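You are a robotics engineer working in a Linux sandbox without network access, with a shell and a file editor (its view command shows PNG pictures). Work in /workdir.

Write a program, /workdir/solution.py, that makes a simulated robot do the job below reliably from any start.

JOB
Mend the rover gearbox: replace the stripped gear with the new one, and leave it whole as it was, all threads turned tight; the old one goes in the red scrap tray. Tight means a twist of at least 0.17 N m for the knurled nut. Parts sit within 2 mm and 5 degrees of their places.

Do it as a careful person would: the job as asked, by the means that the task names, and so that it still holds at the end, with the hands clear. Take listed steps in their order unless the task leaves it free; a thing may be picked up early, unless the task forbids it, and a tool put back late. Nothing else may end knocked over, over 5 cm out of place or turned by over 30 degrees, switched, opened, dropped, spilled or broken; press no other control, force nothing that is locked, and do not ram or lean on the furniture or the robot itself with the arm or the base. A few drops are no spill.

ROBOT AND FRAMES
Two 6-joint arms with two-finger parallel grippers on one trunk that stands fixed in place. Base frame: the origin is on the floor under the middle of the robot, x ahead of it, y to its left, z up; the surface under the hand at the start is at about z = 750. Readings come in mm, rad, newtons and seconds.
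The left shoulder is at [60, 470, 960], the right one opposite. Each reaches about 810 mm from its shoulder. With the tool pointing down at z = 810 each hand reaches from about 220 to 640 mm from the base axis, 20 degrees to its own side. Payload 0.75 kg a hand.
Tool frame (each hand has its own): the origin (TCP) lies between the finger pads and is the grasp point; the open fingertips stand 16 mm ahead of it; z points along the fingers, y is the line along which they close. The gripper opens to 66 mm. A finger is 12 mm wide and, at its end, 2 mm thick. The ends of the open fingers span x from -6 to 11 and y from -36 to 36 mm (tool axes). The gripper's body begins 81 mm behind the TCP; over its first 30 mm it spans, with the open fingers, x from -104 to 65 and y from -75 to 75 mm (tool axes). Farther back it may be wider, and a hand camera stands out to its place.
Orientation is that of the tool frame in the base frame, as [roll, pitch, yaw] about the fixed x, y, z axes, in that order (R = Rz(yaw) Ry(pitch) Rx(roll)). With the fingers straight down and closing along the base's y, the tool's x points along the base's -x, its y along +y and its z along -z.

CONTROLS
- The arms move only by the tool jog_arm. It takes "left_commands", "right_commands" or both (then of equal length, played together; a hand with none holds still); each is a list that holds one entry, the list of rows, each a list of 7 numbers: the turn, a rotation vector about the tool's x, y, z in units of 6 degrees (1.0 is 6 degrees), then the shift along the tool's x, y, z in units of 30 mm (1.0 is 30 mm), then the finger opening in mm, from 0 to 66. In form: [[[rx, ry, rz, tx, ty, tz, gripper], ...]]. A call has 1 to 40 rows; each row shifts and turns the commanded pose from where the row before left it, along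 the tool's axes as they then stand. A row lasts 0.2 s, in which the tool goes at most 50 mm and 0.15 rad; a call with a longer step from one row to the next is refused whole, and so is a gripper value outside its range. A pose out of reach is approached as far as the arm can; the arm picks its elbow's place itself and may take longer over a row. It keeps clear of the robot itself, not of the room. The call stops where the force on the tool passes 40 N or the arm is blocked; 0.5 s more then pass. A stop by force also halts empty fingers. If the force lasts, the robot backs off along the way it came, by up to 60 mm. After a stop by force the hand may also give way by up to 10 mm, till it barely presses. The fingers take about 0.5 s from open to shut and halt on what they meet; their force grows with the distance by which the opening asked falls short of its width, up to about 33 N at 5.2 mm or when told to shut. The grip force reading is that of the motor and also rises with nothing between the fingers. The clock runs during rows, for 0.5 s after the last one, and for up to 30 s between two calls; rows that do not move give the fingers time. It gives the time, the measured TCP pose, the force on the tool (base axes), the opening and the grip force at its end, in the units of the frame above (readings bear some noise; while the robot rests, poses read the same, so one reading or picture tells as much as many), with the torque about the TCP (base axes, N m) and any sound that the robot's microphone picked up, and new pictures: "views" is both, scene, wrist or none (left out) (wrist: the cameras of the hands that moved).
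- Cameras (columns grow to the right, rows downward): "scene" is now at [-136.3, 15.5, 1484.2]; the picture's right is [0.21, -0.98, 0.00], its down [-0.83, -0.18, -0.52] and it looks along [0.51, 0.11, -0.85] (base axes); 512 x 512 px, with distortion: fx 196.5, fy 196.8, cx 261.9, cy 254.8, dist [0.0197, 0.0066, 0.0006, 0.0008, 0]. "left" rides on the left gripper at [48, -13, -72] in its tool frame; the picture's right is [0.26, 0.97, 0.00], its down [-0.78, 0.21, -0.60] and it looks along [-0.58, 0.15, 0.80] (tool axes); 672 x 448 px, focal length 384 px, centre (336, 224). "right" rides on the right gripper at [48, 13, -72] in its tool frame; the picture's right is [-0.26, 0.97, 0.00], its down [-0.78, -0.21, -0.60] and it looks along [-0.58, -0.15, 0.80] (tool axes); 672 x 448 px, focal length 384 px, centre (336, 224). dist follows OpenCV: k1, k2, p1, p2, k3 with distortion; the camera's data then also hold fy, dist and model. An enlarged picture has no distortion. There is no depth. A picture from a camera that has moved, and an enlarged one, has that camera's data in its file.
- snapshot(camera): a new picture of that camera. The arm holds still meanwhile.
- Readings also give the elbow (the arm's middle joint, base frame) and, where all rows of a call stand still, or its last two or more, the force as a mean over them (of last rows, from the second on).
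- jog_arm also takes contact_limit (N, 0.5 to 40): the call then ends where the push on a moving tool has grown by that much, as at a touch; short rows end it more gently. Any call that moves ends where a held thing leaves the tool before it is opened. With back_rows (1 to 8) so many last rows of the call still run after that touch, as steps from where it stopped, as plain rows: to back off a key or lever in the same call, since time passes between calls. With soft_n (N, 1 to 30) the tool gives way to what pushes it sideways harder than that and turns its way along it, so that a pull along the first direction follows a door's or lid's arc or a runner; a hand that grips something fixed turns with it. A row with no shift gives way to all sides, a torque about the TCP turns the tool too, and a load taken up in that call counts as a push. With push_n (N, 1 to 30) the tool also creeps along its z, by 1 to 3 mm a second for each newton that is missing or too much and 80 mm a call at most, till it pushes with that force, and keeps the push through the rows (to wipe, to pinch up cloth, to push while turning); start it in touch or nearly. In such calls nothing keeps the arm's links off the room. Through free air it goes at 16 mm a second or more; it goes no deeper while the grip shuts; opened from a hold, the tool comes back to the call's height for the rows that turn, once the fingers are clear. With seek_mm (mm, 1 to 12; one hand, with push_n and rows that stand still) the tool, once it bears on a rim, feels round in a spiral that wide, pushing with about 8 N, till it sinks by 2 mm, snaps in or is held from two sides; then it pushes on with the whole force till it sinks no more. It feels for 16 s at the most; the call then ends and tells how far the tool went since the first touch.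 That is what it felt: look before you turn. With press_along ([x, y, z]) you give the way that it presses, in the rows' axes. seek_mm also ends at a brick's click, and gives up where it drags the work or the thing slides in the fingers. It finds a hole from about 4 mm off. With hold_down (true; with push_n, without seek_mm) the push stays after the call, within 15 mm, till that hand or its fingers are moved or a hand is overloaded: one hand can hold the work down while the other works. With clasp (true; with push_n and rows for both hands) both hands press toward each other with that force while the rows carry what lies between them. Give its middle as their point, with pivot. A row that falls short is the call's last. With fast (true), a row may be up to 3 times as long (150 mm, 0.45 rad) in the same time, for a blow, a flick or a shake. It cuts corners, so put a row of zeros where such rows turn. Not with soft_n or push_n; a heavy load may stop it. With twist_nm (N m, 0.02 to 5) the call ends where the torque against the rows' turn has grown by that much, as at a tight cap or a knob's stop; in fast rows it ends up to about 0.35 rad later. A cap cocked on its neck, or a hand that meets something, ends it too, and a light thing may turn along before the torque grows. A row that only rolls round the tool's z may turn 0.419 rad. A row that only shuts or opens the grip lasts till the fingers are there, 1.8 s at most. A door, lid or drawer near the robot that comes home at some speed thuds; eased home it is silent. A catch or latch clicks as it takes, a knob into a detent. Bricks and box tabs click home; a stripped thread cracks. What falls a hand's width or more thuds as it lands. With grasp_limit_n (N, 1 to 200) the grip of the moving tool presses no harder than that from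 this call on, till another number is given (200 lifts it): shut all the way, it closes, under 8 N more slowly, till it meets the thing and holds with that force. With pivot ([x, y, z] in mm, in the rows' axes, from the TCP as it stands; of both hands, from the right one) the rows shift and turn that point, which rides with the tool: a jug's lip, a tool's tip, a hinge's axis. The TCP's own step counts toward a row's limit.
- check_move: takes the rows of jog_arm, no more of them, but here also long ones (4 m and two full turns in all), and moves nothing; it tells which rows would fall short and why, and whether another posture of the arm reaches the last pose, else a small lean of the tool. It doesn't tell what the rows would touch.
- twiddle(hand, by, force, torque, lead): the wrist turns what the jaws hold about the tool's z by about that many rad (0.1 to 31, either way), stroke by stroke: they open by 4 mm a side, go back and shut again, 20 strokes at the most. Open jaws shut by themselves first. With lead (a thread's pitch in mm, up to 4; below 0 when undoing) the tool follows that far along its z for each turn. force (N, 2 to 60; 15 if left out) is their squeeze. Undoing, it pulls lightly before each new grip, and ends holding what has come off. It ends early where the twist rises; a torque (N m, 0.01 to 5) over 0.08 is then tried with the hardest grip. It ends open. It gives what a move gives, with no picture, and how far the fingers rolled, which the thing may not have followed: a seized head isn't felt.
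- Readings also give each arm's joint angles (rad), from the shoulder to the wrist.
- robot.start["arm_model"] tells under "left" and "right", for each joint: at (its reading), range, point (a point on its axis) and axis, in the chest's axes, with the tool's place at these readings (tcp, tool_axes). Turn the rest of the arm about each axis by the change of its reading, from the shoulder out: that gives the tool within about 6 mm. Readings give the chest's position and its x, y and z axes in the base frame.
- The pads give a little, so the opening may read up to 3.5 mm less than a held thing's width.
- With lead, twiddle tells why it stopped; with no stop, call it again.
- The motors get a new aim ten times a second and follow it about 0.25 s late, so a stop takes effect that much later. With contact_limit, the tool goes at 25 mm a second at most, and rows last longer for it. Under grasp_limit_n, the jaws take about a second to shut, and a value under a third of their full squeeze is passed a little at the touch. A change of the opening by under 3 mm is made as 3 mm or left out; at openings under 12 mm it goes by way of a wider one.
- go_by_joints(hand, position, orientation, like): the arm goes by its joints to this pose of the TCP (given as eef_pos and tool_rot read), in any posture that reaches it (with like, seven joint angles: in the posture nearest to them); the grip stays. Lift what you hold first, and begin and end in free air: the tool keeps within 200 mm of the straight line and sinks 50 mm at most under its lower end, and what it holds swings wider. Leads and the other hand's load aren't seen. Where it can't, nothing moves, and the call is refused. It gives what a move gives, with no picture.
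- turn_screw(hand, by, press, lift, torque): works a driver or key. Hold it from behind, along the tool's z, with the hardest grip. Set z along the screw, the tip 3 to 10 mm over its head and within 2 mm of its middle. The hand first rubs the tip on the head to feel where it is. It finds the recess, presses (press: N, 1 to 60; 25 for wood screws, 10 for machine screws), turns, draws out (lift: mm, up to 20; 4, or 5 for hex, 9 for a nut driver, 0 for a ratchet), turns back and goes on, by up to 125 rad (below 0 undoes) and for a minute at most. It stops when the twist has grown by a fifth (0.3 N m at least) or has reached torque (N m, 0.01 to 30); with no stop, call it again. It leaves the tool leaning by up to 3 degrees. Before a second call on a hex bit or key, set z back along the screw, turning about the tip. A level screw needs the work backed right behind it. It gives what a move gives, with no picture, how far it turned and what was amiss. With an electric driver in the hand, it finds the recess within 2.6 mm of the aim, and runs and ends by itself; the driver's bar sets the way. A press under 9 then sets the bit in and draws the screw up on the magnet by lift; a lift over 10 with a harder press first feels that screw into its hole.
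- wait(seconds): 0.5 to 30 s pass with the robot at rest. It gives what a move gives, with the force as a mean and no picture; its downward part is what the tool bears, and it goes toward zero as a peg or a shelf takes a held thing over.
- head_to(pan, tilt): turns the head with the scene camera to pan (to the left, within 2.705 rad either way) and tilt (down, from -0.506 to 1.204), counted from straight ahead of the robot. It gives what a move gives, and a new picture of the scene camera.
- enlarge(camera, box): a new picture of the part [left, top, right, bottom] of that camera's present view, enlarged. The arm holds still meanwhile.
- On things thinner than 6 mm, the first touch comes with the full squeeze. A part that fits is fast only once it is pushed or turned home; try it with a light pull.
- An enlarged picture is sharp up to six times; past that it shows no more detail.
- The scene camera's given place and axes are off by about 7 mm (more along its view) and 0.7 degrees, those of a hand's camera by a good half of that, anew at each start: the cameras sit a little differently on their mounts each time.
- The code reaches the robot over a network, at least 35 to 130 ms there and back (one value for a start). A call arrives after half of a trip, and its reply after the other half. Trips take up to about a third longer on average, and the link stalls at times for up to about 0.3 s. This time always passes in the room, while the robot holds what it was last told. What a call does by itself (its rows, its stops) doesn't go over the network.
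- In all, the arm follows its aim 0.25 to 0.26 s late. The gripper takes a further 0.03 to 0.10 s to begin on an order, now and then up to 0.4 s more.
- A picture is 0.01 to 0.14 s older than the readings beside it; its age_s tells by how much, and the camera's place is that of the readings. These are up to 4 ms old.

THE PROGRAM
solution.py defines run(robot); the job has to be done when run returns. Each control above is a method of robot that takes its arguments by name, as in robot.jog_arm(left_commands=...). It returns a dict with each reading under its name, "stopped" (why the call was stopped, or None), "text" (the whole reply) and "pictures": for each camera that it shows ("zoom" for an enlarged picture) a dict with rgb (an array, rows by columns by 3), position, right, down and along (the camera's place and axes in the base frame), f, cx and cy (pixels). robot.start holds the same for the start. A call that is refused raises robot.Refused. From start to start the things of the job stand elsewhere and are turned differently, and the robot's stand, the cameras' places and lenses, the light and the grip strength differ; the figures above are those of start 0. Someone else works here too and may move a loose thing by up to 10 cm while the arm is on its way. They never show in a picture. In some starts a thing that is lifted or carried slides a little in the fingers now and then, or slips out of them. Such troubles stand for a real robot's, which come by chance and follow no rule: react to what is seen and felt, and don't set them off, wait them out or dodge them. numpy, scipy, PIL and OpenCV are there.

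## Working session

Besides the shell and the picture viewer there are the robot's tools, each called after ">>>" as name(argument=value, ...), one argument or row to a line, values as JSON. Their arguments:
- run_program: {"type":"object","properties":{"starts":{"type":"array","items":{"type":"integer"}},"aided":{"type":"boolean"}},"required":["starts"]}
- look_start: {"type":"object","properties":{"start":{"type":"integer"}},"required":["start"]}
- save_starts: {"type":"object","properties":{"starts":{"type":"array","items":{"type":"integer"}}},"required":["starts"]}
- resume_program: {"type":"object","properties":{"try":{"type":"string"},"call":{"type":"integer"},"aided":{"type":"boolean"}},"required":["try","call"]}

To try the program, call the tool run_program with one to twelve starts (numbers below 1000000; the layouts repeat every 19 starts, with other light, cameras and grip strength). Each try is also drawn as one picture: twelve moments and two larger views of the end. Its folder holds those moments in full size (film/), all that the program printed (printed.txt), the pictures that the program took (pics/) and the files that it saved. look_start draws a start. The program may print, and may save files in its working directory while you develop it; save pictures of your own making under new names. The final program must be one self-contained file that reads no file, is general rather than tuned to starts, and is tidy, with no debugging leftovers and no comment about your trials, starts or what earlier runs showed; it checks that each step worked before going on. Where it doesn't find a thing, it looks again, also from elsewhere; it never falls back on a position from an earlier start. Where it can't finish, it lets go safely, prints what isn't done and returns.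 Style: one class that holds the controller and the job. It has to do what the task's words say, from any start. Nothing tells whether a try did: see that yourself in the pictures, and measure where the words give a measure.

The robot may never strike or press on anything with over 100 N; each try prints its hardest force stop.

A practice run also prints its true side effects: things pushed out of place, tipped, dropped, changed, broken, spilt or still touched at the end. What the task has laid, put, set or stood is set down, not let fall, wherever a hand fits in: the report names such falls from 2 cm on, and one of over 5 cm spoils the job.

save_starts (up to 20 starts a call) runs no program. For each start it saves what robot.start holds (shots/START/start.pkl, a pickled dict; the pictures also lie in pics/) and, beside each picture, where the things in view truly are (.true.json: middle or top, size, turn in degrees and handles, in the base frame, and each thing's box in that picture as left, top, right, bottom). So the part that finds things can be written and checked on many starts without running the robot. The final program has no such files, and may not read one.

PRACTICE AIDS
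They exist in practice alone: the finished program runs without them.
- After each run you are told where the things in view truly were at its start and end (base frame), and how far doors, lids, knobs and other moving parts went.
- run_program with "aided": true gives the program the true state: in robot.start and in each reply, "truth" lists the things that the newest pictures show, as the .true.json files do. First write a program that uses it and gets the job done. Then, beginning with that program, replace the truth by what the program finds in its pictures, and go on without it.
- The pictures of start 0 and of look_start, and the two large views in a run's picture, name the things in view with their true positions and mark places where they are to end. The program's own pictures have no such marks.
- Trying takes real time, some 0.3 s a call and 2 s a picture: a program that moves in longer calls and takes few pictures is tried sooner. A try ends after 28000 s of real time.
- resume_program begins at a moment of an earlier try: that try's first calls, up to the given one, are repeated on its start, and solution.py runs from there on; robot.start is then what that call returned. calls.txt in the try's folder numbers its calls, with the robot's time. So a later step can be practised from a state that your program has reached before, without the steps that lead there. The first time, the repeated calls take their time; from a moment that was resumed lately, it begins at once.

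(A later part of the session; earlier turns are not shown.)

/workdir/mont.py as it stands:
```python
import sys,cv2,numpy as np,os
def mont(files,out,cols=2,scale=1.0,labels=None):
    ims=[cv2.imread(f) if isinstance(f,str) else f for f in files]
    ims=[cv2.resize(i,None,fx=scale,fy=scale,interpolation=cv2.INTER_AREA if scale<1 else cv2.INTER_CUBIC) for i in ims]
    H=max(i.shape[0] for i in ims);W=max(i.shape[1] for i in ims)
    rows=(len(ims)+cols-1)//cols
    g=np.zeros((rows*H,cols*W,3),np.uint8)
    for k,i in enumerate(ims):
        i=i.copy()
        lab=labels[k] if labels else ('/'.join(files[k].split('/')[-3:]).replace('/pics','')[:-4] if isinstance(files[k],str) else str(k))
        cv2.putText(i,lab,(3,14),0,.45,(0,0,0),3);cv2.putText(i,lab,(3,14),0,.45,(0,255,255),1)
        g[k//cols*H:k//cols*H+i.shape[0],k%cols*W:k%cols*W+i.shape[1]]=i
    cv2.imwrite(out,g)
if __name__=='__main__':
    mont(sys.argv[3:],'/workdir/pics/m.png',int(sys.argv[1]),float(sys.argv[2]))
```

>>> run_program(
  starts=[1,4,8],
  aided=true,
)

```text
start 1: the program ran to its end; ended at 93 s after 42 calls; force stops 0; side effects: none; picture: runs/005_start1/film.png
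truly, at the start (base frame, mm): new gear middle [222.0, -113.0, 767.0], turned -33.0 degrees; gearbox cover middle [370.0, 45.0, 844.0], turned -90.0 degrees; knurled nut middle [370.0, 117.0, 856.0], turned -90.0 degrees; knurled nut middle [370.0, -27.0, 856.0], turned -90.0 degrees; stripped gear middle [372.0, 25.0, 844.0], turned -90.0 degrees; red scrap tray top [354.0, -150.0, 754.0], turned -86.0 degrees; scrap tray middle [354.0, -150.0, 765.0], turned -86.0 degrees; red jumper lead middle [411.0, 246.0, 752.0]; leaflet middle [603.0, 142.0, 883.0], turned -89.0 degrees
truly, at the end (base frame, mm): new gear middle [222.0, -113.0, 767.0], turned -33.0 degrees; gearbox cover middle [370.0, 45.0, 844.0], turned -90.0 degrees; knurled nut middle [370.0, 117.0, 856.0], turned -90.0 degrees; knurled nut middle [370.0, -27.0, 856.0], turned -90.0 degrees; stripped gear middle [372.0, 25.0, 844.0], turned -90.0 degrees; red scrap tray top [354.0, -150.0, 754.0], turned -86.0 degrees; scrap tray middle [354.0, -150.0, 765.0], turned -86.0 degrees; red jumper lead middle [411.0, 246.0, 752.0]; leaflet middle [603.0, 142.0, 883.0], turned -89.0 degrees; black jumper lead middle [355.0, 490.0, 752.0]
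 [-0.03, -0.06, -0.05] 47.2
 l [370. 105. 930.] err [ 0.7  3.  -7.4] [ 0.12  0.57 -5.42] None [3.9, -4.6, 0.3] [0.03, 0.02, -0.06] 48.6
 l [ 300.  330. 1000.] err [23.5  6.2 -1. ] [-0.78  0.03 -5.08] None [3.0, -1.4, 0.8] [0.0, -0.04, 0.02] 50.7
 r [ 300. -100.  900.] err [-0.7 -2.1  1.5] [-0.09  0.11  0.21] None [-2.5, -3.6, -0.7] [0.0, -0.01, 0.03] 53.3
 r [ 300. -100.  900.] err [ 0.  -2.1  1.5] [-0.21 -0.11  0.09] None [-1.5, -2.1, 0.7] [0.01, 0.04, 0.01] 54.9
 r [ 300. -100.  900.] err [-0.1 -2.1  1.7] [-0.32 -0.    0.09] None [-2.6, -2.7, -0.5] [0.01, -0.01, 0.01] 56.4
 r [ 300. -100.  900.] err [-0.5 -1.2  1.8] [0.02 0.11 0.03] None [-1.2, -0.8, 0.0] [-0.05, 0.01, -0.03] 58.0
 r [370.  45. 980.] err [-10.2 -31.5 -16.2] [-0.21 -0.06 -0.21] None [-3.7, -5.1, -0.7] [0.02, -0.01, 0.03] 59.7
 r [370.  45. 920.] err [-10.  -30.4 -27.7] [-1.01  0.4  -0.09] None [6.1, 6.9, 0.3] [-0.03, 0.05, 0.05] 60.9
 r [370. -27. 905.] err [-10.2 -27.1 -23.6] [-0.72  0.29 -0.38] None [4.5, 4.6, -0.7] [-0.04, 0.02, 0.0] 62.0
 r [370. -27. 905.] err [-11.5 -28.3 -23.1] [-0.43  0.27  0.39] None [3.1, 4.6, -0.7] [-0.02, 0.03, 0.03] 64.2
 r [370. -27. 905.] err [-12.2 -29.4 -23.5] [-0.69  0.43  0.41] None [2.1, 3.1, -1.5] [0.01, 0.02, 0.02] 66.3
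 r [370. -27. 905.] err [-12.4 -29.7 -23.3] [-0.63  0.5  -0.1 ] None [2.2, 1.5, -2.5] [-0.03, -0.04, -0.03] 70.9
 r [370. -27. 905.] err [-12.6 -29.4 -23. ] [-0.52  0.49  0.1 ] None [1.3, 1.7, -0.6] [0.0, -0.04, -0.07] 73.1
 r [370.   5. 930.] err [-10.4 -31.5 -16.2] [-0.35  0.03 -0.27] None [-1.8, -2.9, 0.5] [-0.04, 0.05, 0.0] 77.8
 r [370.   5. 930.] err [-11.  -30.2 -16. ] [   0.07   -0.49 -128.78] None [-1.5, -2.7, -0.4] [0.04, 0.0, -0.05] 78.5
 r [370.   5. 930.] err [-11.  -30.1 -16. ] [ -0.43   0.13 101.22] None [-1.7, -3.1, 0.0] [0.03, -0.02, -0.04] 79.3
 r [370.  75. 905.] err [ -78.9 -114.8  -23.2] [ -0.87   0.47 101.79] None [4.0, 4.5, 0.1] [-0.02, -0.01, 0.03] 82.5
 r [310.  45. 920.] err [  18.8 -134.6  -21.6] [ -0.4    0.45 102.39] None [2.2, 3.1, -0.1] [-0.01, 0.01, 0.02] 84.6
 r [290.  45. 900.] err [  44.6 -158.7  -15. ] [ -0.37  -0.25 101.96] None [-2.5, -3.4, -0.4] [0.06, -0.01, 0.01] 86.0
 r [370. -85. 900.] err [ 64.7  74.  -15.6] [-0.32 -0.12 96.91] None [-3.8, -2.7, 0.1] [0.05, 0.01, -0.02] 88.7
 r [ 350.   15. 1020.] err [ -7.9 -57.3 -26.1] [-0.55  0.46 96.94] None [4.0, 5.7, 0.9] [0.03, 0.04, 0.06] 91.3
 r [370. -15. 930.] err [-3.6 -1.5 -8.5] [-0.57 -0.84 97.32] None [0.0, 0.7, 0.9] [-0.03, -0.05, 0.04] 92.7

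start 4: the program ran to its end; ended at 94 s after 42 calls; force stops 0; side effects: none; picture: runs/005_start4/film.png
truly, at the start (base frame, mm): double gear middle [370.0, 60.0, 827.0], turned -90.0 degrees; new gear middle [281.0, 15.0, 767.0], turned -133.0 degrees; gearbox cover middle [370.0, 45.0, 844.0], turned -90.0 degrees; knurled nut middle [370.0, 117.0, 856.0], turned -90.0 degrees; knurled nut middle [370.0, -27.0, 856.0], turned -90.0 degrees; stripped gear middle [372.0, 25.0, 844.0], turned -90.0 degrees; red scrap tray top [339.0, -131.0, 754.0], turned -117.0 degrees; scrap tray middle [339.0, -131.0, 765.0], turned -117.0 degrees; red jumper lead middle [411.0, 247.0, 752.0]; leaflet middle [595.0, 129.0, 883.0], turned -88.0 degrees; black jumper lead middle [355.0, 490.0, 752.0]
truly, at the end (base frame, mm): double gear middle [370.0, 60.0, 827.0], turned -90.0 degrees; new gear middle [281.0, 15.0, 767.0], turned -133.0 degrees; gearbox cover middle [370.0, 45.0, 844.0], turned -90.0 degrees; knurled nut middle [370.0, 117.0, 856.0], turned -90.0 degrees; knurled nut middle [370.0, -27.0, 856.0], turned -90.0 degrees; stripped gear middle [372.0, 25.0, 844.0], turned -90.0 degrees; red scrap tray top [339.0, -131.0, 754.0], turned -117.0 degrees; scrap tray middle [339.0, -131.0, 765.0], turned -117.0 degrees; red jumper lead middle [411.0, 247.0, 752.0]; leaflet middle [595.0, 129.0, 883.0], turned -88.0 degrees; black jumper lead middle [355.0, 490.0, 752.0]
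-0.04, -0.05, -0.04] 47.6
 l [370. 105. 930.] err [ 0.8  3.2 -8.8] [ 0.42  0.78 -5.82] None [2.9, -4.7, 0.1] [0.05, 0.03, -0.04] 49.0
 l [ 300.  330. 1000.] err [23.8  8.7 -1.6] [-0.49  0.14 -5.13] None [1.8, -1.0, 0.7] [0.02, -0.04, 0.01] 51.2
 r [ 300. -100.  900.] err [-3.3 -1.7  1.4] [-0.21  0.23  0.09] None [-2.1, -3.7, -0.4] [0.01, 0.09, 0.04] 53.8
 r [ 300. -100.  900.] err [-3.1 -1.4  1.6] [-0.21  0.11  0.09] None [-2.3, -2.1, -0.6] [0.0, 0.01, 0.05] 55.4
 r [ 300. -100.  900.] err [-3.  -1.2  1.7] [-0.09  0.11  0.09] None [-1.8, -3.5, 0.2] [0.0, 0.0, 0.02] 57.0
 r [ 300. -100.  900.] err [-2.7 -1.1  1.8] [-0.09  0.11  0.09] None [-1.7, -3.0, -0.2] [0.06, 0.0, 0.02] 58.5
 r [370.  45. 980.] err [-13.1 -29.8 -14.3] [-0.09  0.11  0.09] None [-1.8, -3.3, -0.6] [0.04, -0.02, 0.04] 60.4
 r [370.  45. 920.] err [-13.  -29.5 -26. ] [-0.89  0.57  0.04] None [5.0, 7.6, 0.2] [-0.03, 0.02, 0.01] 61.6
 r [370. -27. 905.] err [-15.6 -28.1 -22.6] [-0.66  0.52 -0.2 ] None [3.9, 4.4, -0.7] [-0.03, 0.04, -0.01] 62.8
 r [370. -27. 905.] err [-15.7 -28.4 -22.5] [-0.71  0.55  0.39] None [0.9, 1.2, -1.2] [0.01, -0.05, 0.01] 65.0
 r [370. -27. 905.] err [-14.4 -28.  -22.4] [-0.57  0.2   0.3 ] None [2.8, 4.9, 0.3] [-0.03, 0.04, 0.02] 67.2
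 r [370. -27. 905.] err [-15.  -29.3 -23.5] [-0.59  0.14 -0.1 ] None [2.3, 2.7, -1.2] [0.0, 0.01, -0.05] 71.8
 r [370. -27. 905.] err [-15.2 -29.5 -23.1] [-0.63  0.21  0.1 ] None [-0.5, 0.0, -1.0] [0.03, 0.0, -0.06] 74.1
 r [370.   5. 930.] err [-14. -31. -15.] [-0.05 -0.23 -0.5 ] None [-2.6, -4.6, -0.2] [0.04, -0.06, -0.09] 78.7
 r [370.   5. 930.] err [-14.7 -30.1 -15.1] [   0.24   -0.17 -130.38] None [-4.1, -4.6, -1.7] [0.07, -0.01, -0.34] 79.5
 r [370.   5. 930.] err [-15.  -29.9 -15.1] [-0.23 -0.13 99.62] None [-2.6, -3.0, -0.3] [0.02, 0.02, -0.31] 80.3
 r [370.  75. 905.] err [ -82.6 -112.6  -23. ] [ -0.63   0.62 102.61] None [3.5, 5.4, -0.2] [-0.06, -0.04, 0.05] 83.6
 r [310.  45. 920.] err [  17.  -134.6  -20.5] [ -0.68   0.42 102.85] None [3.0, 3.4, 0.3] [-0.05, 0.02, 0.06] 85.8
 r [290.  45. 900.] err [  41.5 -157.   -13.6] [ -0.23  -0.29 102.19] None [-2.1, -3.6, -0.9] [0.03, -0.02, 0.02] 87.2
 r [370. -85. 900.] err [ 61.7  75.9 -15. ] [-0.3   0.06 96.28] None [-1.8, -3.0, -0.1] [0.02, -0.07, -0.04] 89.9
 r [ 350.   15. 1020.] err [-14.6 -56.8 -25.4] [-0.73  0.88 96.48] None [0.6, 0.1, -1.6] [0.03, 0.01, 0.01] 92.5
 r [370. -15. 930.] err [ -5.7  -3.2 -10.6] [-0.57 -0.84 96.52] None [1.2, 0.5, 1.9] [-0.06, -0.03, 0.02] 93.9

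start 8: the program ran to its end; ended at 95 s after 42 calls; force stops 0; side effects: none; picture: runs/005_start8/film.png
truly, at the start (base frame, mm): new gear middle [261.0, 12.0, 767.0], turned 133.0 degrees; gearbox cover middle [370.0, 45.0, 844.0], turned -90.0 degrees; knurled nut middle [370.0, 117.0, 856.0], turned -90.0 degrees; knurled nut middle [370.0, -27.0, 856.0], turned -90.0 degrees; stripped gear middle [372.0, 25.0, 844.0], turned -90.0 degrees; red scrap tray top [405.0, -158.0, 754.0], turned -120.0 degrees; scrap tray middle [405.0, -158.0, 765.0], turned -120.0 degrees; red jumper lead middle [411.0, 246.0, 752.0]; leaflet middle [613.0, 43.0, 883.0], turned -89.0 degrees; black jumper lead middle [355.0, 490.0, 752.0]
truly, at the end (base frame, mm): new gear middle [261.0, 12.0, 767.0], turned 133.0 degrees; gearbox cover middle [370.0, 45.0, 844.0], turned -90.0 degrees; knurled nut middle [370.0, 117.0, 856.0], turned -90.0 degrees; knurled nut middle [370.0, -27.0, 856.0], turned -90.0 degrees; stripped gear middle [372.0, 25.0, 844.0], turned -90.0 degrees; red scrap tray top [405.0, -158.0, 754.0], turned -120.0 degrees; scrap tray middle [405.0, -158.0, 765.0], turned -120.0 degrees; leaflet middle [613.0, 43.0, 883.0], turned -89.0 degrees; red jumper lead middle [411.0, 246.0, 752.0]; black jumper lead middle [355.0, 490.0, 752.0]
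.04, -0.03] 47.9
 l [370. 105. 930.] err [  3.8   4.6 -10.2] [ 0.75  0.65 -5.48] None [4.2, -3.9, 0.1] [0.01, 0.05, -0.04] 49.3
 l [ 300.  330. 1000.] err [24.   8.  -3.6] [-0.09  0.12 -5.19] None [2.1, -1.3, -0.6] [0.0, -0.05, 0.01] 51.5
 r [ 300. -100.  900.] err [-2.1 -2.7  0.9] [-0.03 -0.    0.03] None [-1.3, -2.8, -0.1] [0.02, 0.03, 0.03] 54.1
 r [ 300. -100.  900.] err [-1.8 -1.9  0.9] [ 0.21 -0.23  0.03] None [-0.2, -0.7, 1.2] [-0.04, 0.06, 0.04] 55.7
 r [ 300. -100.  900.] err [-1.2 -2.9  0.2] [-0.21 -0.29 -0.09] None [-1.9, -2.3, 0.5] [0.02, 0.03, -0.01] 57.3
 r [ 300. -100.  900.] err [-1.2 -2.6  0.3] [-0.21 -0.29 -0.09] None [-0.5, -1.7, 0.1] [-0.03, 0.08, 0.03] 59.0
 r [370.  45. 980.] err [-12.8 -30.5 -18.4] [-0.49 -0.    0.03] None [-2.2, -4.0, -1.5] [0.03, 0.03, 0.06] 60.8
 r [370.  45. 920.] err [-11.9 -29.3 -28.5] [-0.89  0.17  0.04] None [5.0, 7.4, 0.0] [0.01, 0.03, 0.01] 62.0
 r [370. -27. 905.] err [-16.1 -27.  -25.1] [-0.89  0.4  -0.2 ] None [2.7, 4.0, -1.0] [-0.01, 0.05, -0.01] 63.2
 r [370. -27. 905.] err [-35.6 -14.6 -25.1] [-0.26  1.35  2.92] None [-3.4, 7.7, -1.4] [0.01, 0.14, 0.21] 65.4
 r [370. -27. 905.] err [-48.  -10.8 -25.4] [-0.47  2.2   3.56] None [-9.2, 1.9, 0.9] [0.08, 0.14, 0.15] 67.7
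 r [370. -27. 905.] err [-15.3 -29.6 -19.5] [-0.55  0.1  -0.22] None [-1.2, -1.6, -1.2] [0.0, 0.0, -0.03] 72.3
 r [370. -27. 905.] err [-14.8 -29.7 -19.5] [-0.57  0.09 -0.18] None [-1.6, -1.5, 0.0] [-0.02, 0.0, -0.08] 74.5
 r [370.   5. 930.] err [-12.2 -31.2 -15.6] [-0.   -0.27 -0.5 ] None [-2.5, -4.0, 0.6] [0.0, 0.01, -0.03] 79.1
 r [370.   5. 930.] err [-13.5 -30.7 -16.7] [   0.14   -0.61 -128.55] None [-2.6, -4.0, -0.4] [0.06, 0.03, -0.06] 80.0
 r [370.   5. 930.] err [-13.7 -30.4 -16.6] [ -0.56   0.12 101.45] None [-2.3, -4.3, -1.6] [0.03, -0.02, -0.05] 80.8
 r [370.  75. 905.] err [ -79.8 -114.6  -25.6] [ -1.09   0.57 102.67] None [3.0, 4.5, -0.4] [0.01, -0.01, 0.02] 84.0
 r [310.  45. 920.] err [  17.1 -134.2  -21.4] [ -0.68   0.42 102.96] None [2.3, 2.4, -0.4] [-0.03, -0.02, 0.07] 86.2
 r [290.  45. 900.] err [  43.5 -158.3  -14.5] [ -0.61  -0.23 102.19] None [-1.6, -2.7, -0.1] [0.01, -0.03, 0.04] 87.7
 r [370. -85. 900.] err [ 62.6  73.5 -19.2] [-0.81  0.81 96.67] None [-1.5, -1.1, 0.6] [-0.02, 0.03, -0.03] 90.5
 r [ 350.   15. 1020.] err [-12.  -58.  -29.5] [-0.94  1.23 96.84] None [1.3, 2.3, -0.6] [0.05, 0.04, 0.05] 93.1
 r [370. -15. 930.] err [ -3.9  -3.4 -10.7] [-1.03 -0.87 97.32] None [0.6, 0.9, 1.3] [-0.04, 0.0, 0.06] 94.5
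```

```bash
cd /workdir; cat > dev/kin.py <<'E'
import numpy as np
from scipy.spatial.transform import Rotation as Rot
def fk(m,q,chest=np.array([0,0,960.])):
    T=np.eye(4)
    for i in (0,1,3,4,5,6):
        R=Rot.from_rotvec(np.array(m['axis'][i])/np.linalg.norm(m['axis'][i])*(q[i]-m['at'][i])).as_matrix()
        A=np.eye(4);A[:3,:3]=R;A[:3,3]=m['point'][i]-R@m['point'][i]
        T=T@A
    B=np.eye(4);B[:3,:3]=np.array(m['tool_axes']).T;B[:3,3]=m['tcp']
    T=T@B;T[:3,3]+=chest
    return T
E
python3 - <<'E'
import pickle,sys,numpy as np
sys.path.insert(0,'dev')
from kin import *
np.set_printoptions(suppress=True,linewidth=200)
L=pickle.load(open('runs/005_start4/log.pkl','rb'))
M=L[0]['arm_model']
for i,o in enumerate(L[1:],1):
    h=o['hand']
    T=fk(M[h],o[h+'_joint angles'])
    R=Rot.from_euler('xyz',o[h+'_tool_rot']).as_matrix()
    extra=[l for l in o['text'].split('\n') if not any(l.startswith(k) for k in ('t:','left_','right_','chest','head','left joints','right joints'))]
    s=''
    if h in o['pictures']:
        p=o['pictures'][h]; s=R.T@(p['position']-o[h+'_eef_pos']); s=s.round(1)
    print(i,h[0],(T[:3,3]-o[h+'_eef_pos']).round(1),np.degrees(Rot.from_matrix(T[:3,:3]@R.T).as_rotvec()).round(2),o[h+'_joint angles'],s,extra)
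print([k for k in L[27]])
E
```

```text
1 r [-0.1  0.1 -0. ] [-0.09  0.03  0.07] [0.529, -0.243, 0.0, 2.044, 0.007, 1.344, 0.527]  []
2 l [ 0.3  0.3 -0. ] [-0.04 -0.05  0.06] [0.616, -0.051, 0.0, 2.197, 0.007, 1.0, 0.611] [ 48.2 -13.6 -72.6] []
3 l [ 0.4  0.1 -0. ] [ 0.01 -0.03  0.06] [0.616, -0.051, 0.0, 2.197, 0.007, 0.998, 0.611] [ 48.2 -13.7 -72.6] []
4 l [ 0.2  0.2 -0.2] [ 0.06 -0.01  0.06] [0.616, -0.052, 0.0, 2.199, 0.007, 0.995, 0.611] [ 48.3 -13.8 -72.5] []
5 l [-0.2  0.5 -0.5] [0.06 0.05 0.06] [0.616, -0.054, 0.0, 2.203, 0.007, 0.993, 0.611] [ 48.2 -13.7 -72.5] []
6 l [0.  0.2 0.2] [-0.   -0.07  0.06] [0.942, 0.632, 0.0, 0.885, 0.002, 1.628, 0.939] [ 48.6 -13.8 -72.4] []
7 l [ 0.2  0.1 -0.4] [ 0.04  0.12 -0.03] [0.942, 0.646, 0.0, 1.049, 0.002, 1.442, 0.939] [ 47.8 -13.8 -72.6] []
8 l [ 0.1 -0.1  0.1] [-0.02  0.02 -0.07] [0.853, 0.476, 0.0, 1.429, 0.002, 1.253, 0.855] [ 48.2 -13.8 -72.4] []
9 l [-0.2  0.  -0.8] [ 0.06  0.08 -0.05] [0.853, 0.475, 0.0, 1.438, 0.003, 1.243, 0.07] [ 47.7 -13.5 -72.4] []
10 l [ 0.5 -0.1  0.8] [-0.02 -0.06  0.05] [0.852, 0.471, 0.0, 1.443, 0.002, 1.243, -0.714] [ 47.2 -12.7 -72.6] []
11 l [-0.1  0.1 -0.2] [0.12 0.04 0.  ] [0.852, 0.471, 0.0, 1.443, 0.003, 1.243, 1.627] [ 49.1 -13.4 -72.5] []
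12 l [ 0.1 -0.4  0.6] [-0.06 -0.13 -0.  ] [0.852, 0.469, 0.0, 1.443, 0.003, 1.239, 2.416] [ 49.4 -12.9 -72.3] []
13 l [-0.   0.3 -0.6] [0.06 0.02 0.04] [0.878, 0.503, 0.0, 1.292, 0.003, 1.351, 3.056] [ 49.  -12.1 -72.2] ['left hand out of reach, approached as far as the arm can: row 6 (row 6: joint 6 at its end (1 is at the shoulder); short by 6.0 mm and 0.087 rad)']
14 l [0.3 0.2 0.1] [-0.01 -0.03  0.07] [0.88, 0.51, 0.0, 1.279, 0.005, 1.358, 0.801] [ 48.  -13.6 -72.6] []
15 l [0.4 0.3 0.1] [ 0.03 -0.02 -0.06] [0.88, 0.51, 0.0, 1.279, 0.003, 1.356, -1.468] [ 47.8 -12.  -72.8] []
16 l [-0.1 -0.3  0.4] [-0.01  0.   -0.02] [0.976, 0.599, 0.0, 1.223, -0.017, 1.155, 0.103] [ 47.5 -13.4 -72.4] []
17 l [-0.1 -0.3 -0.2] [ 0.09  0.02 -0.07] [1.152, 0.4, 0.0, 1.56, -0.346, 1.044, 1.211] [ 48.  -13.8 -72.6] []
18 l [-0.4 -0.1 -0.5] [ 0.01  0.05 -0.04] [1.073, 0.464, 0.0, 1.461, 0.0, 1.216, 0.977] [ 48.3 -13.8 -72.6] []
19 l [-0.1 -0.5  0.4] [-0.12 -0.06 -0.06] [0.74, 0.363, 0.0, 1.644, 0.009, 1.143, -0.752] [ 47.4 -13.  -72.6] []
20 l [ 0.2  0.5 -0.3] [0.01 0.11 0.06] [0.888, 0.597, 0.0, 0.836, 0.08, 1.866, 0.468] [ 47.7 -13.5 -72.6] []
21 l [ 0.   0.1 -0.2] [ 0.03 -0.02  0.03] [0.859, 0.476, 0.0, 1.36, 0.005, 1.321, 0.756] [ 48.2 -13.8 -72.8] []
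22 l [-0.1  0.1 -0.5] [ 0.04  0.04 -0.04] [0.456, -0.188, 0.0, 1.988, 0.009, 1.342, 0.363]  []
23 r [ 0.3 -0.4  0.1] [ 0.   -0.02 -0.12] [0.998, 0.365, 0.0, 1.609, 0.002, 1.173, 0.997] [ 48.3  12.8 -73. ] []
24 r [ 0.3 -0.2 -0.4] [ 0.    0.09 -0.12] [0.998, 0.367, 0.0, 1.607, 0.002, 1.173, 0.997] [ 48.2  12.7 -73. ] []
25 r [ 0.2 -0.4 -0.5] [-0.11  0.09 -0.12] [0.998, 0.367, 0.0, 1.607, 0.002, 1.173, 0.997] [ 48.1  12.9 -73. ] []
26 r [ 0.1 -0.3 -0.3] [-0.07  0.06 -0.12] [0.998, 0.367, 0.0, 1.606, 0.002, 1.173, 0.997] [ 48.2  13.3 -72.9] []
27 r [-0.1 -0.3  0.3] [-0.02  0.03  0.01] [1.021, 0.986, 0.0, 0.281, 0.002, 1.878, 1.019] [ 48.2  12.9 -72.8] ['right hand out of reach, approached as far as the arm can: row 5 (row 5: the arm is stretched; short by 36.0 mm and 0.0 rad)']
28 r [ 0.  -0.2  0.8] [ 0.    0.06 -0.09] [1.021, 0.906, 0.0, 0.677, 0.002, 1.578, 1.021] [ 48.3  12.6 -73.5] []
29 r [0.2 0.1 0.1] [0.   0.03 0.01] [0.953, 0.628, 0.0, 1.232, 0.002, 1.297, 0.955] [ 48.  13. -73.] []
30 r [-0.1  0.  -0.1] [-0.02  0.05  0.01] [0.953, 0.627, 0.0, 1.234, 0.002, 1.297, 1.73] [ 48.2  13.  -73.1] []
31 r [-0.2 -0.2 -0.8] [-0.1   0.04 -0.02] [0.953, 0.627, 0.0, 1.236, -0.003, 1.29, 2.519] [ 48.2  13.  -72.9] []
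32 r [0.  0.3 0.1] [0.04 0.03 0.03] [0.953, 0.623, 0.0, 1.244, -0.003, 1.285, 0.169] [ 47.9  12.9 -73.4] []
33 r [0.2 0.5 0.7] [ 0.14 -0.03  0.03] [0.953, 0.621, 0.0, 1.244, -0.003, 1.286, -0.62] [ 48.   12.7 -73.2] []
34 r [-0.1 -0.  -0.5] [-0.05  0.1  -0.06] [0.984, 0.686, 0.0, 1.019, -0.003, 1.436, -3.021] [ 48.7  12.7 -73. ] []
35 r [ 0.   0.2 -0.5] [-0.    0.06 -0.06] [0.986, 0.688, 0.0, 1.016, -0.003, 1.436, -3.021] [ 48.4  12.7 -73.1] ['right hand out of reach, approached as far as the arm can: row 1 (row 1: joint 6 at its end (1 is at the shoulder); short by 1.0 mm and 0.087 rad)']
36 r [-0.6  0.6 -0.5] [-0.    0.06  0.06] [0.988, 0.688, 0.0, 1.016, -0.003, 1.436, -3.021] [ 48.5  12.7 -73.2] ['right hand out of reach, approached as far as the arm can: row 1 (row 1: joint 6 at its end (1 is at the shoulder); short by 1.0 mm and 0.122 rad)']
37 r [ 0.6  0.4 -0. ] [ 0.09 -0.12 -0.12] [1.019, 0.552, 0.0, 1.377, 0.175, 1.223, -1.616] [ 48.1  12.7 -73. ] []
38 r [ 0.2 -0.3 -0.3] [-0.04 -0.03 -0.02] [0.843, 0.337, 0.0, 1.703, 0.34, 0.929, -1.134] [ 48.2  12.9 -73.1] []
39 r [ 0.1 -0.   0.1] [ 0.05  0.07 -0.01] [0.923, 0.415, 0.0, 1.583, -0.003, 1.14, -0.86] [ 48.3  12.6 -73.2] []
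40 r [-0.1  0.2 -0.2] [ 0.07 -0.04  0.05] [0.894, 1.115, 0.0, 0.302, -0.005, 1.724, -2.185] [ 48.2  12.9 -73. ] ['right hand out of reach, approached as far as the arm can: row 11 (row 11: the arm is stretched; short by 12.0 mm and 0.105 rad)']
41 r [ 0.  -0.1 -0.1] [-0.06  0.01  0.04] [1.059, 0.668, 0.0, 0.796, -0.157, 1.791, -1.002] [ 48.5  12.5 -72.8] []
42 r [-0.1  0.3  0.7] [ 0.05 -0.1   0.04] [0.983, 0.724, 0.0, 0.932, -0.012, 1.473, -0.702] [ 48.2  12.8 -73.5] []
['stopped', 'text', 't', 'left_eef_pos', 'left_tool_rot', 'left_ft_force', 'left_wrist_torque', 'left_finger_gap', 'left_grasp_force', 'left_joint angles', 'left_elbow', 'right_eef_pos', 'right_tool_rot', 'right_ft_force', 'right_wrist_torque', 'right_finger_gap', 'right_grasp_force', 'right_joint angles', 'right_elbow', 'right hand out of reach, approached as far as the arm can', "right joints allow a turn about the tool's z of", 'chest position', 'chest axes', 'head pan, tilt', 'truth', 'pictures', 'cmd', 'hand']
```

```bash
cd /workdir/runs/005_start4/pics; python3 /workdir/mont.py 3 0.8 002_left.png 004_left.png 005_left.png 006_left.png 007_left.png 008_left.png 010_left.png 012_left.png 019_left.png 023_right.png 026_right.png 029_right.png
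```

```text
[ WARN:0@0.026] global loadsave.cpp:275 findDecoder imread_('004_left.png'): can't open/read file: check file path/integrity
[ WARN:0@0.063] global loadsave.cpp:275 findDecoder imread_('008_left.png'): can't open/read file: check file path/integrity
[ WARN:0@0.087] global loadsave.cpp:275 findDecoder imread_('019_left.png'): can't open/read file: check file path/integrity
[ WARN:0@0.087] global loadsave.cpp:275 findDecoder imread_('023_right.png'): can't open/read file: check file path/integrity
[ WARN:0@0.087] global loadsave.cpp:275 findDecoder imread_('026_right.png'): can't open/read file: check file path/integrity
[ WARN:0@0.087] global loadsave.cpp:275 findDecoder imread_('029_right.png'): can't open/read file: check file path/integrity
Traceback (most recent call last):
  File "/workdir/mont.py", line 15, in <module>
    mont(sys.argv[3:],'/workdir/pics/m.png',int(sys.argv[1]),float(sys.argv[2]))
    ~~~~^^^^^^^^^^^^^^^^^^^^^^^^^^^^^^^^^^^^^^^^^^^^^^^^^^^^^^^^^^^^^^^^^^^^^^^^
  File "/workdir/mont.py", line 4, in mont
    ims=[cv2.resize(i,None,fx=scale,fy=scale,interpolation=cv2.INTER_AREA if scale<1 else cv2.INTER_CUBIC) for i in ims]
         ~~~~~~~~~~^^^^^^^^^^^^^^^^^^^^^^^^^^^^^^^^^^^^^^^^^^^^^^^^^^^^^^^^^^^^^^^^^^^^^^^^^^^^^^^^^^^^^^^
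cv2.error: OpenCV(4.12.0) /io/opencv/modules/imgproc/src/resize.cpp:4208: error: (-215:Assertion failed) !ssize.empty() in function 'resize'
```

View /workdir/pics/m.png

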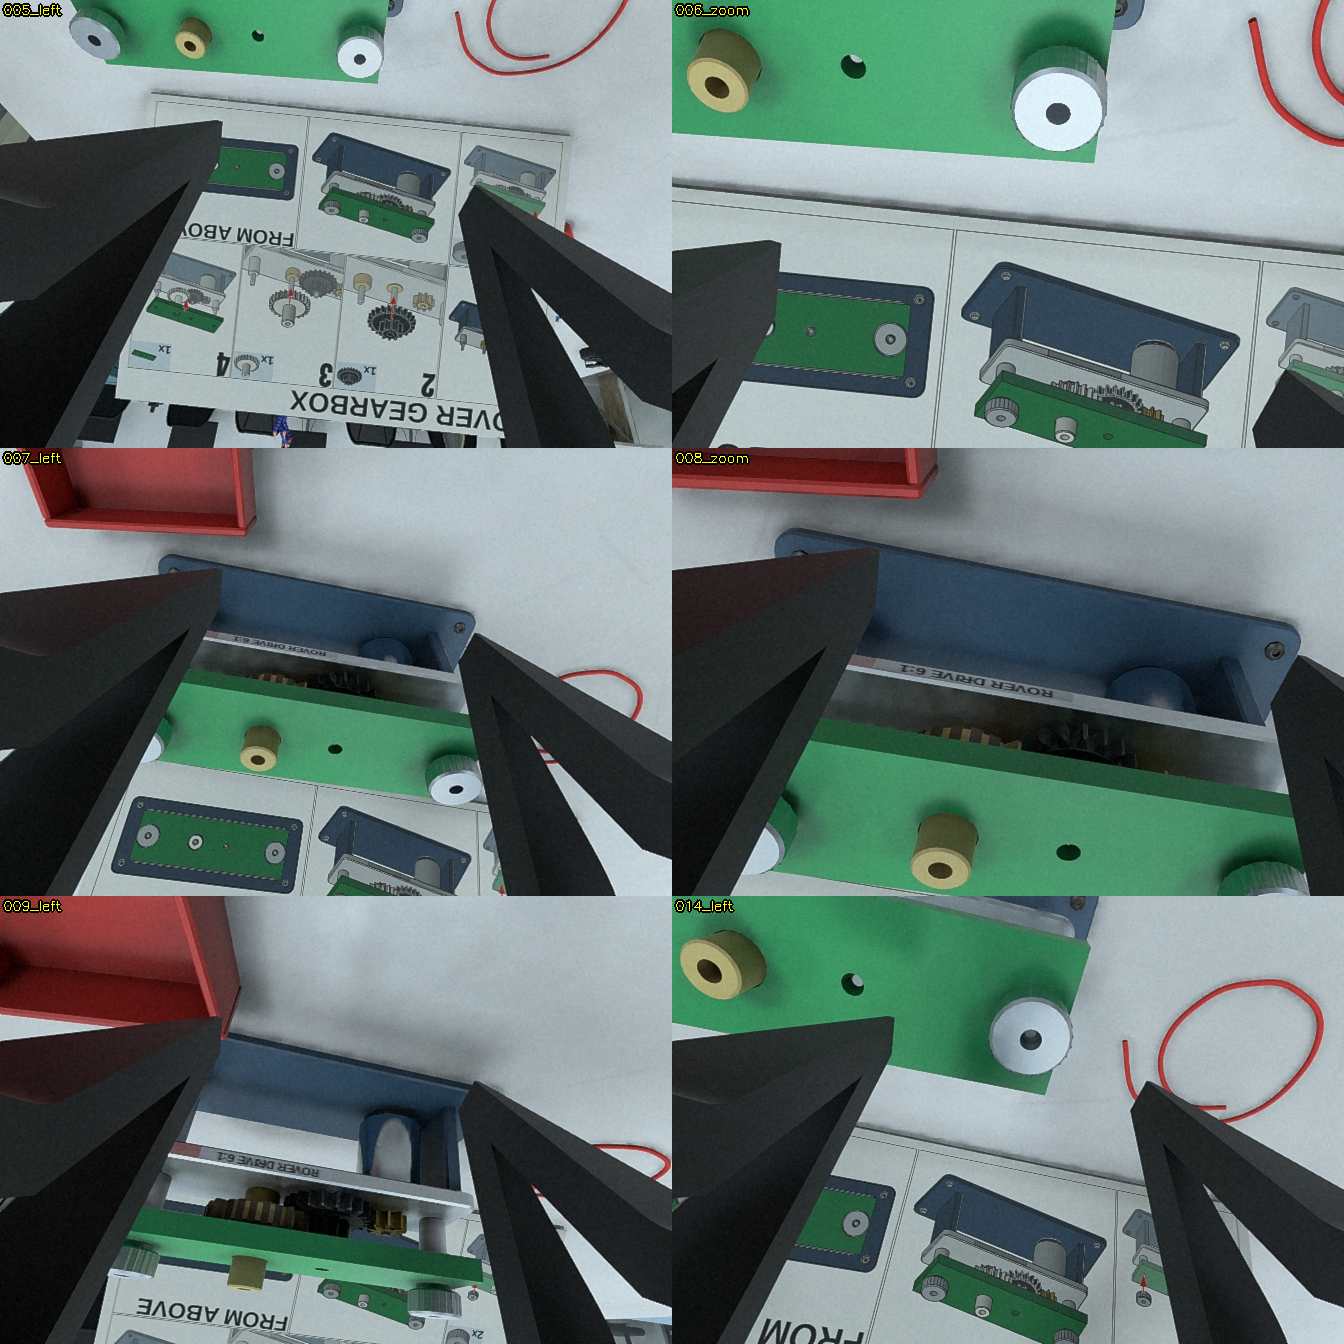

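```bash
cd /workdir; cat > dev/lm.py <<'E'
import sys,pickle,cv2
sys.path.insert(0,'/workdir')
from mont import mont
L=pickle.load(open(sys.argv[1]+'/log.pkl','rb'))
idx=[int(a) for a in sys.argv[4:]]
ims=[list(L[i]['pictures'].values())[-1]['rgb'][:,:,::-1].copy() for i in idx]
mont(ims,'/workdir/pics/m.png',int(sys.argv[2]),float(sys.argv[3]),[str(i) for i in idx])
E
python3 dev/lm.py runs/005_start4 3 0.8 2 4 5 6 7 8 10 12 19 23 26 29
```

```text
(no output)
```

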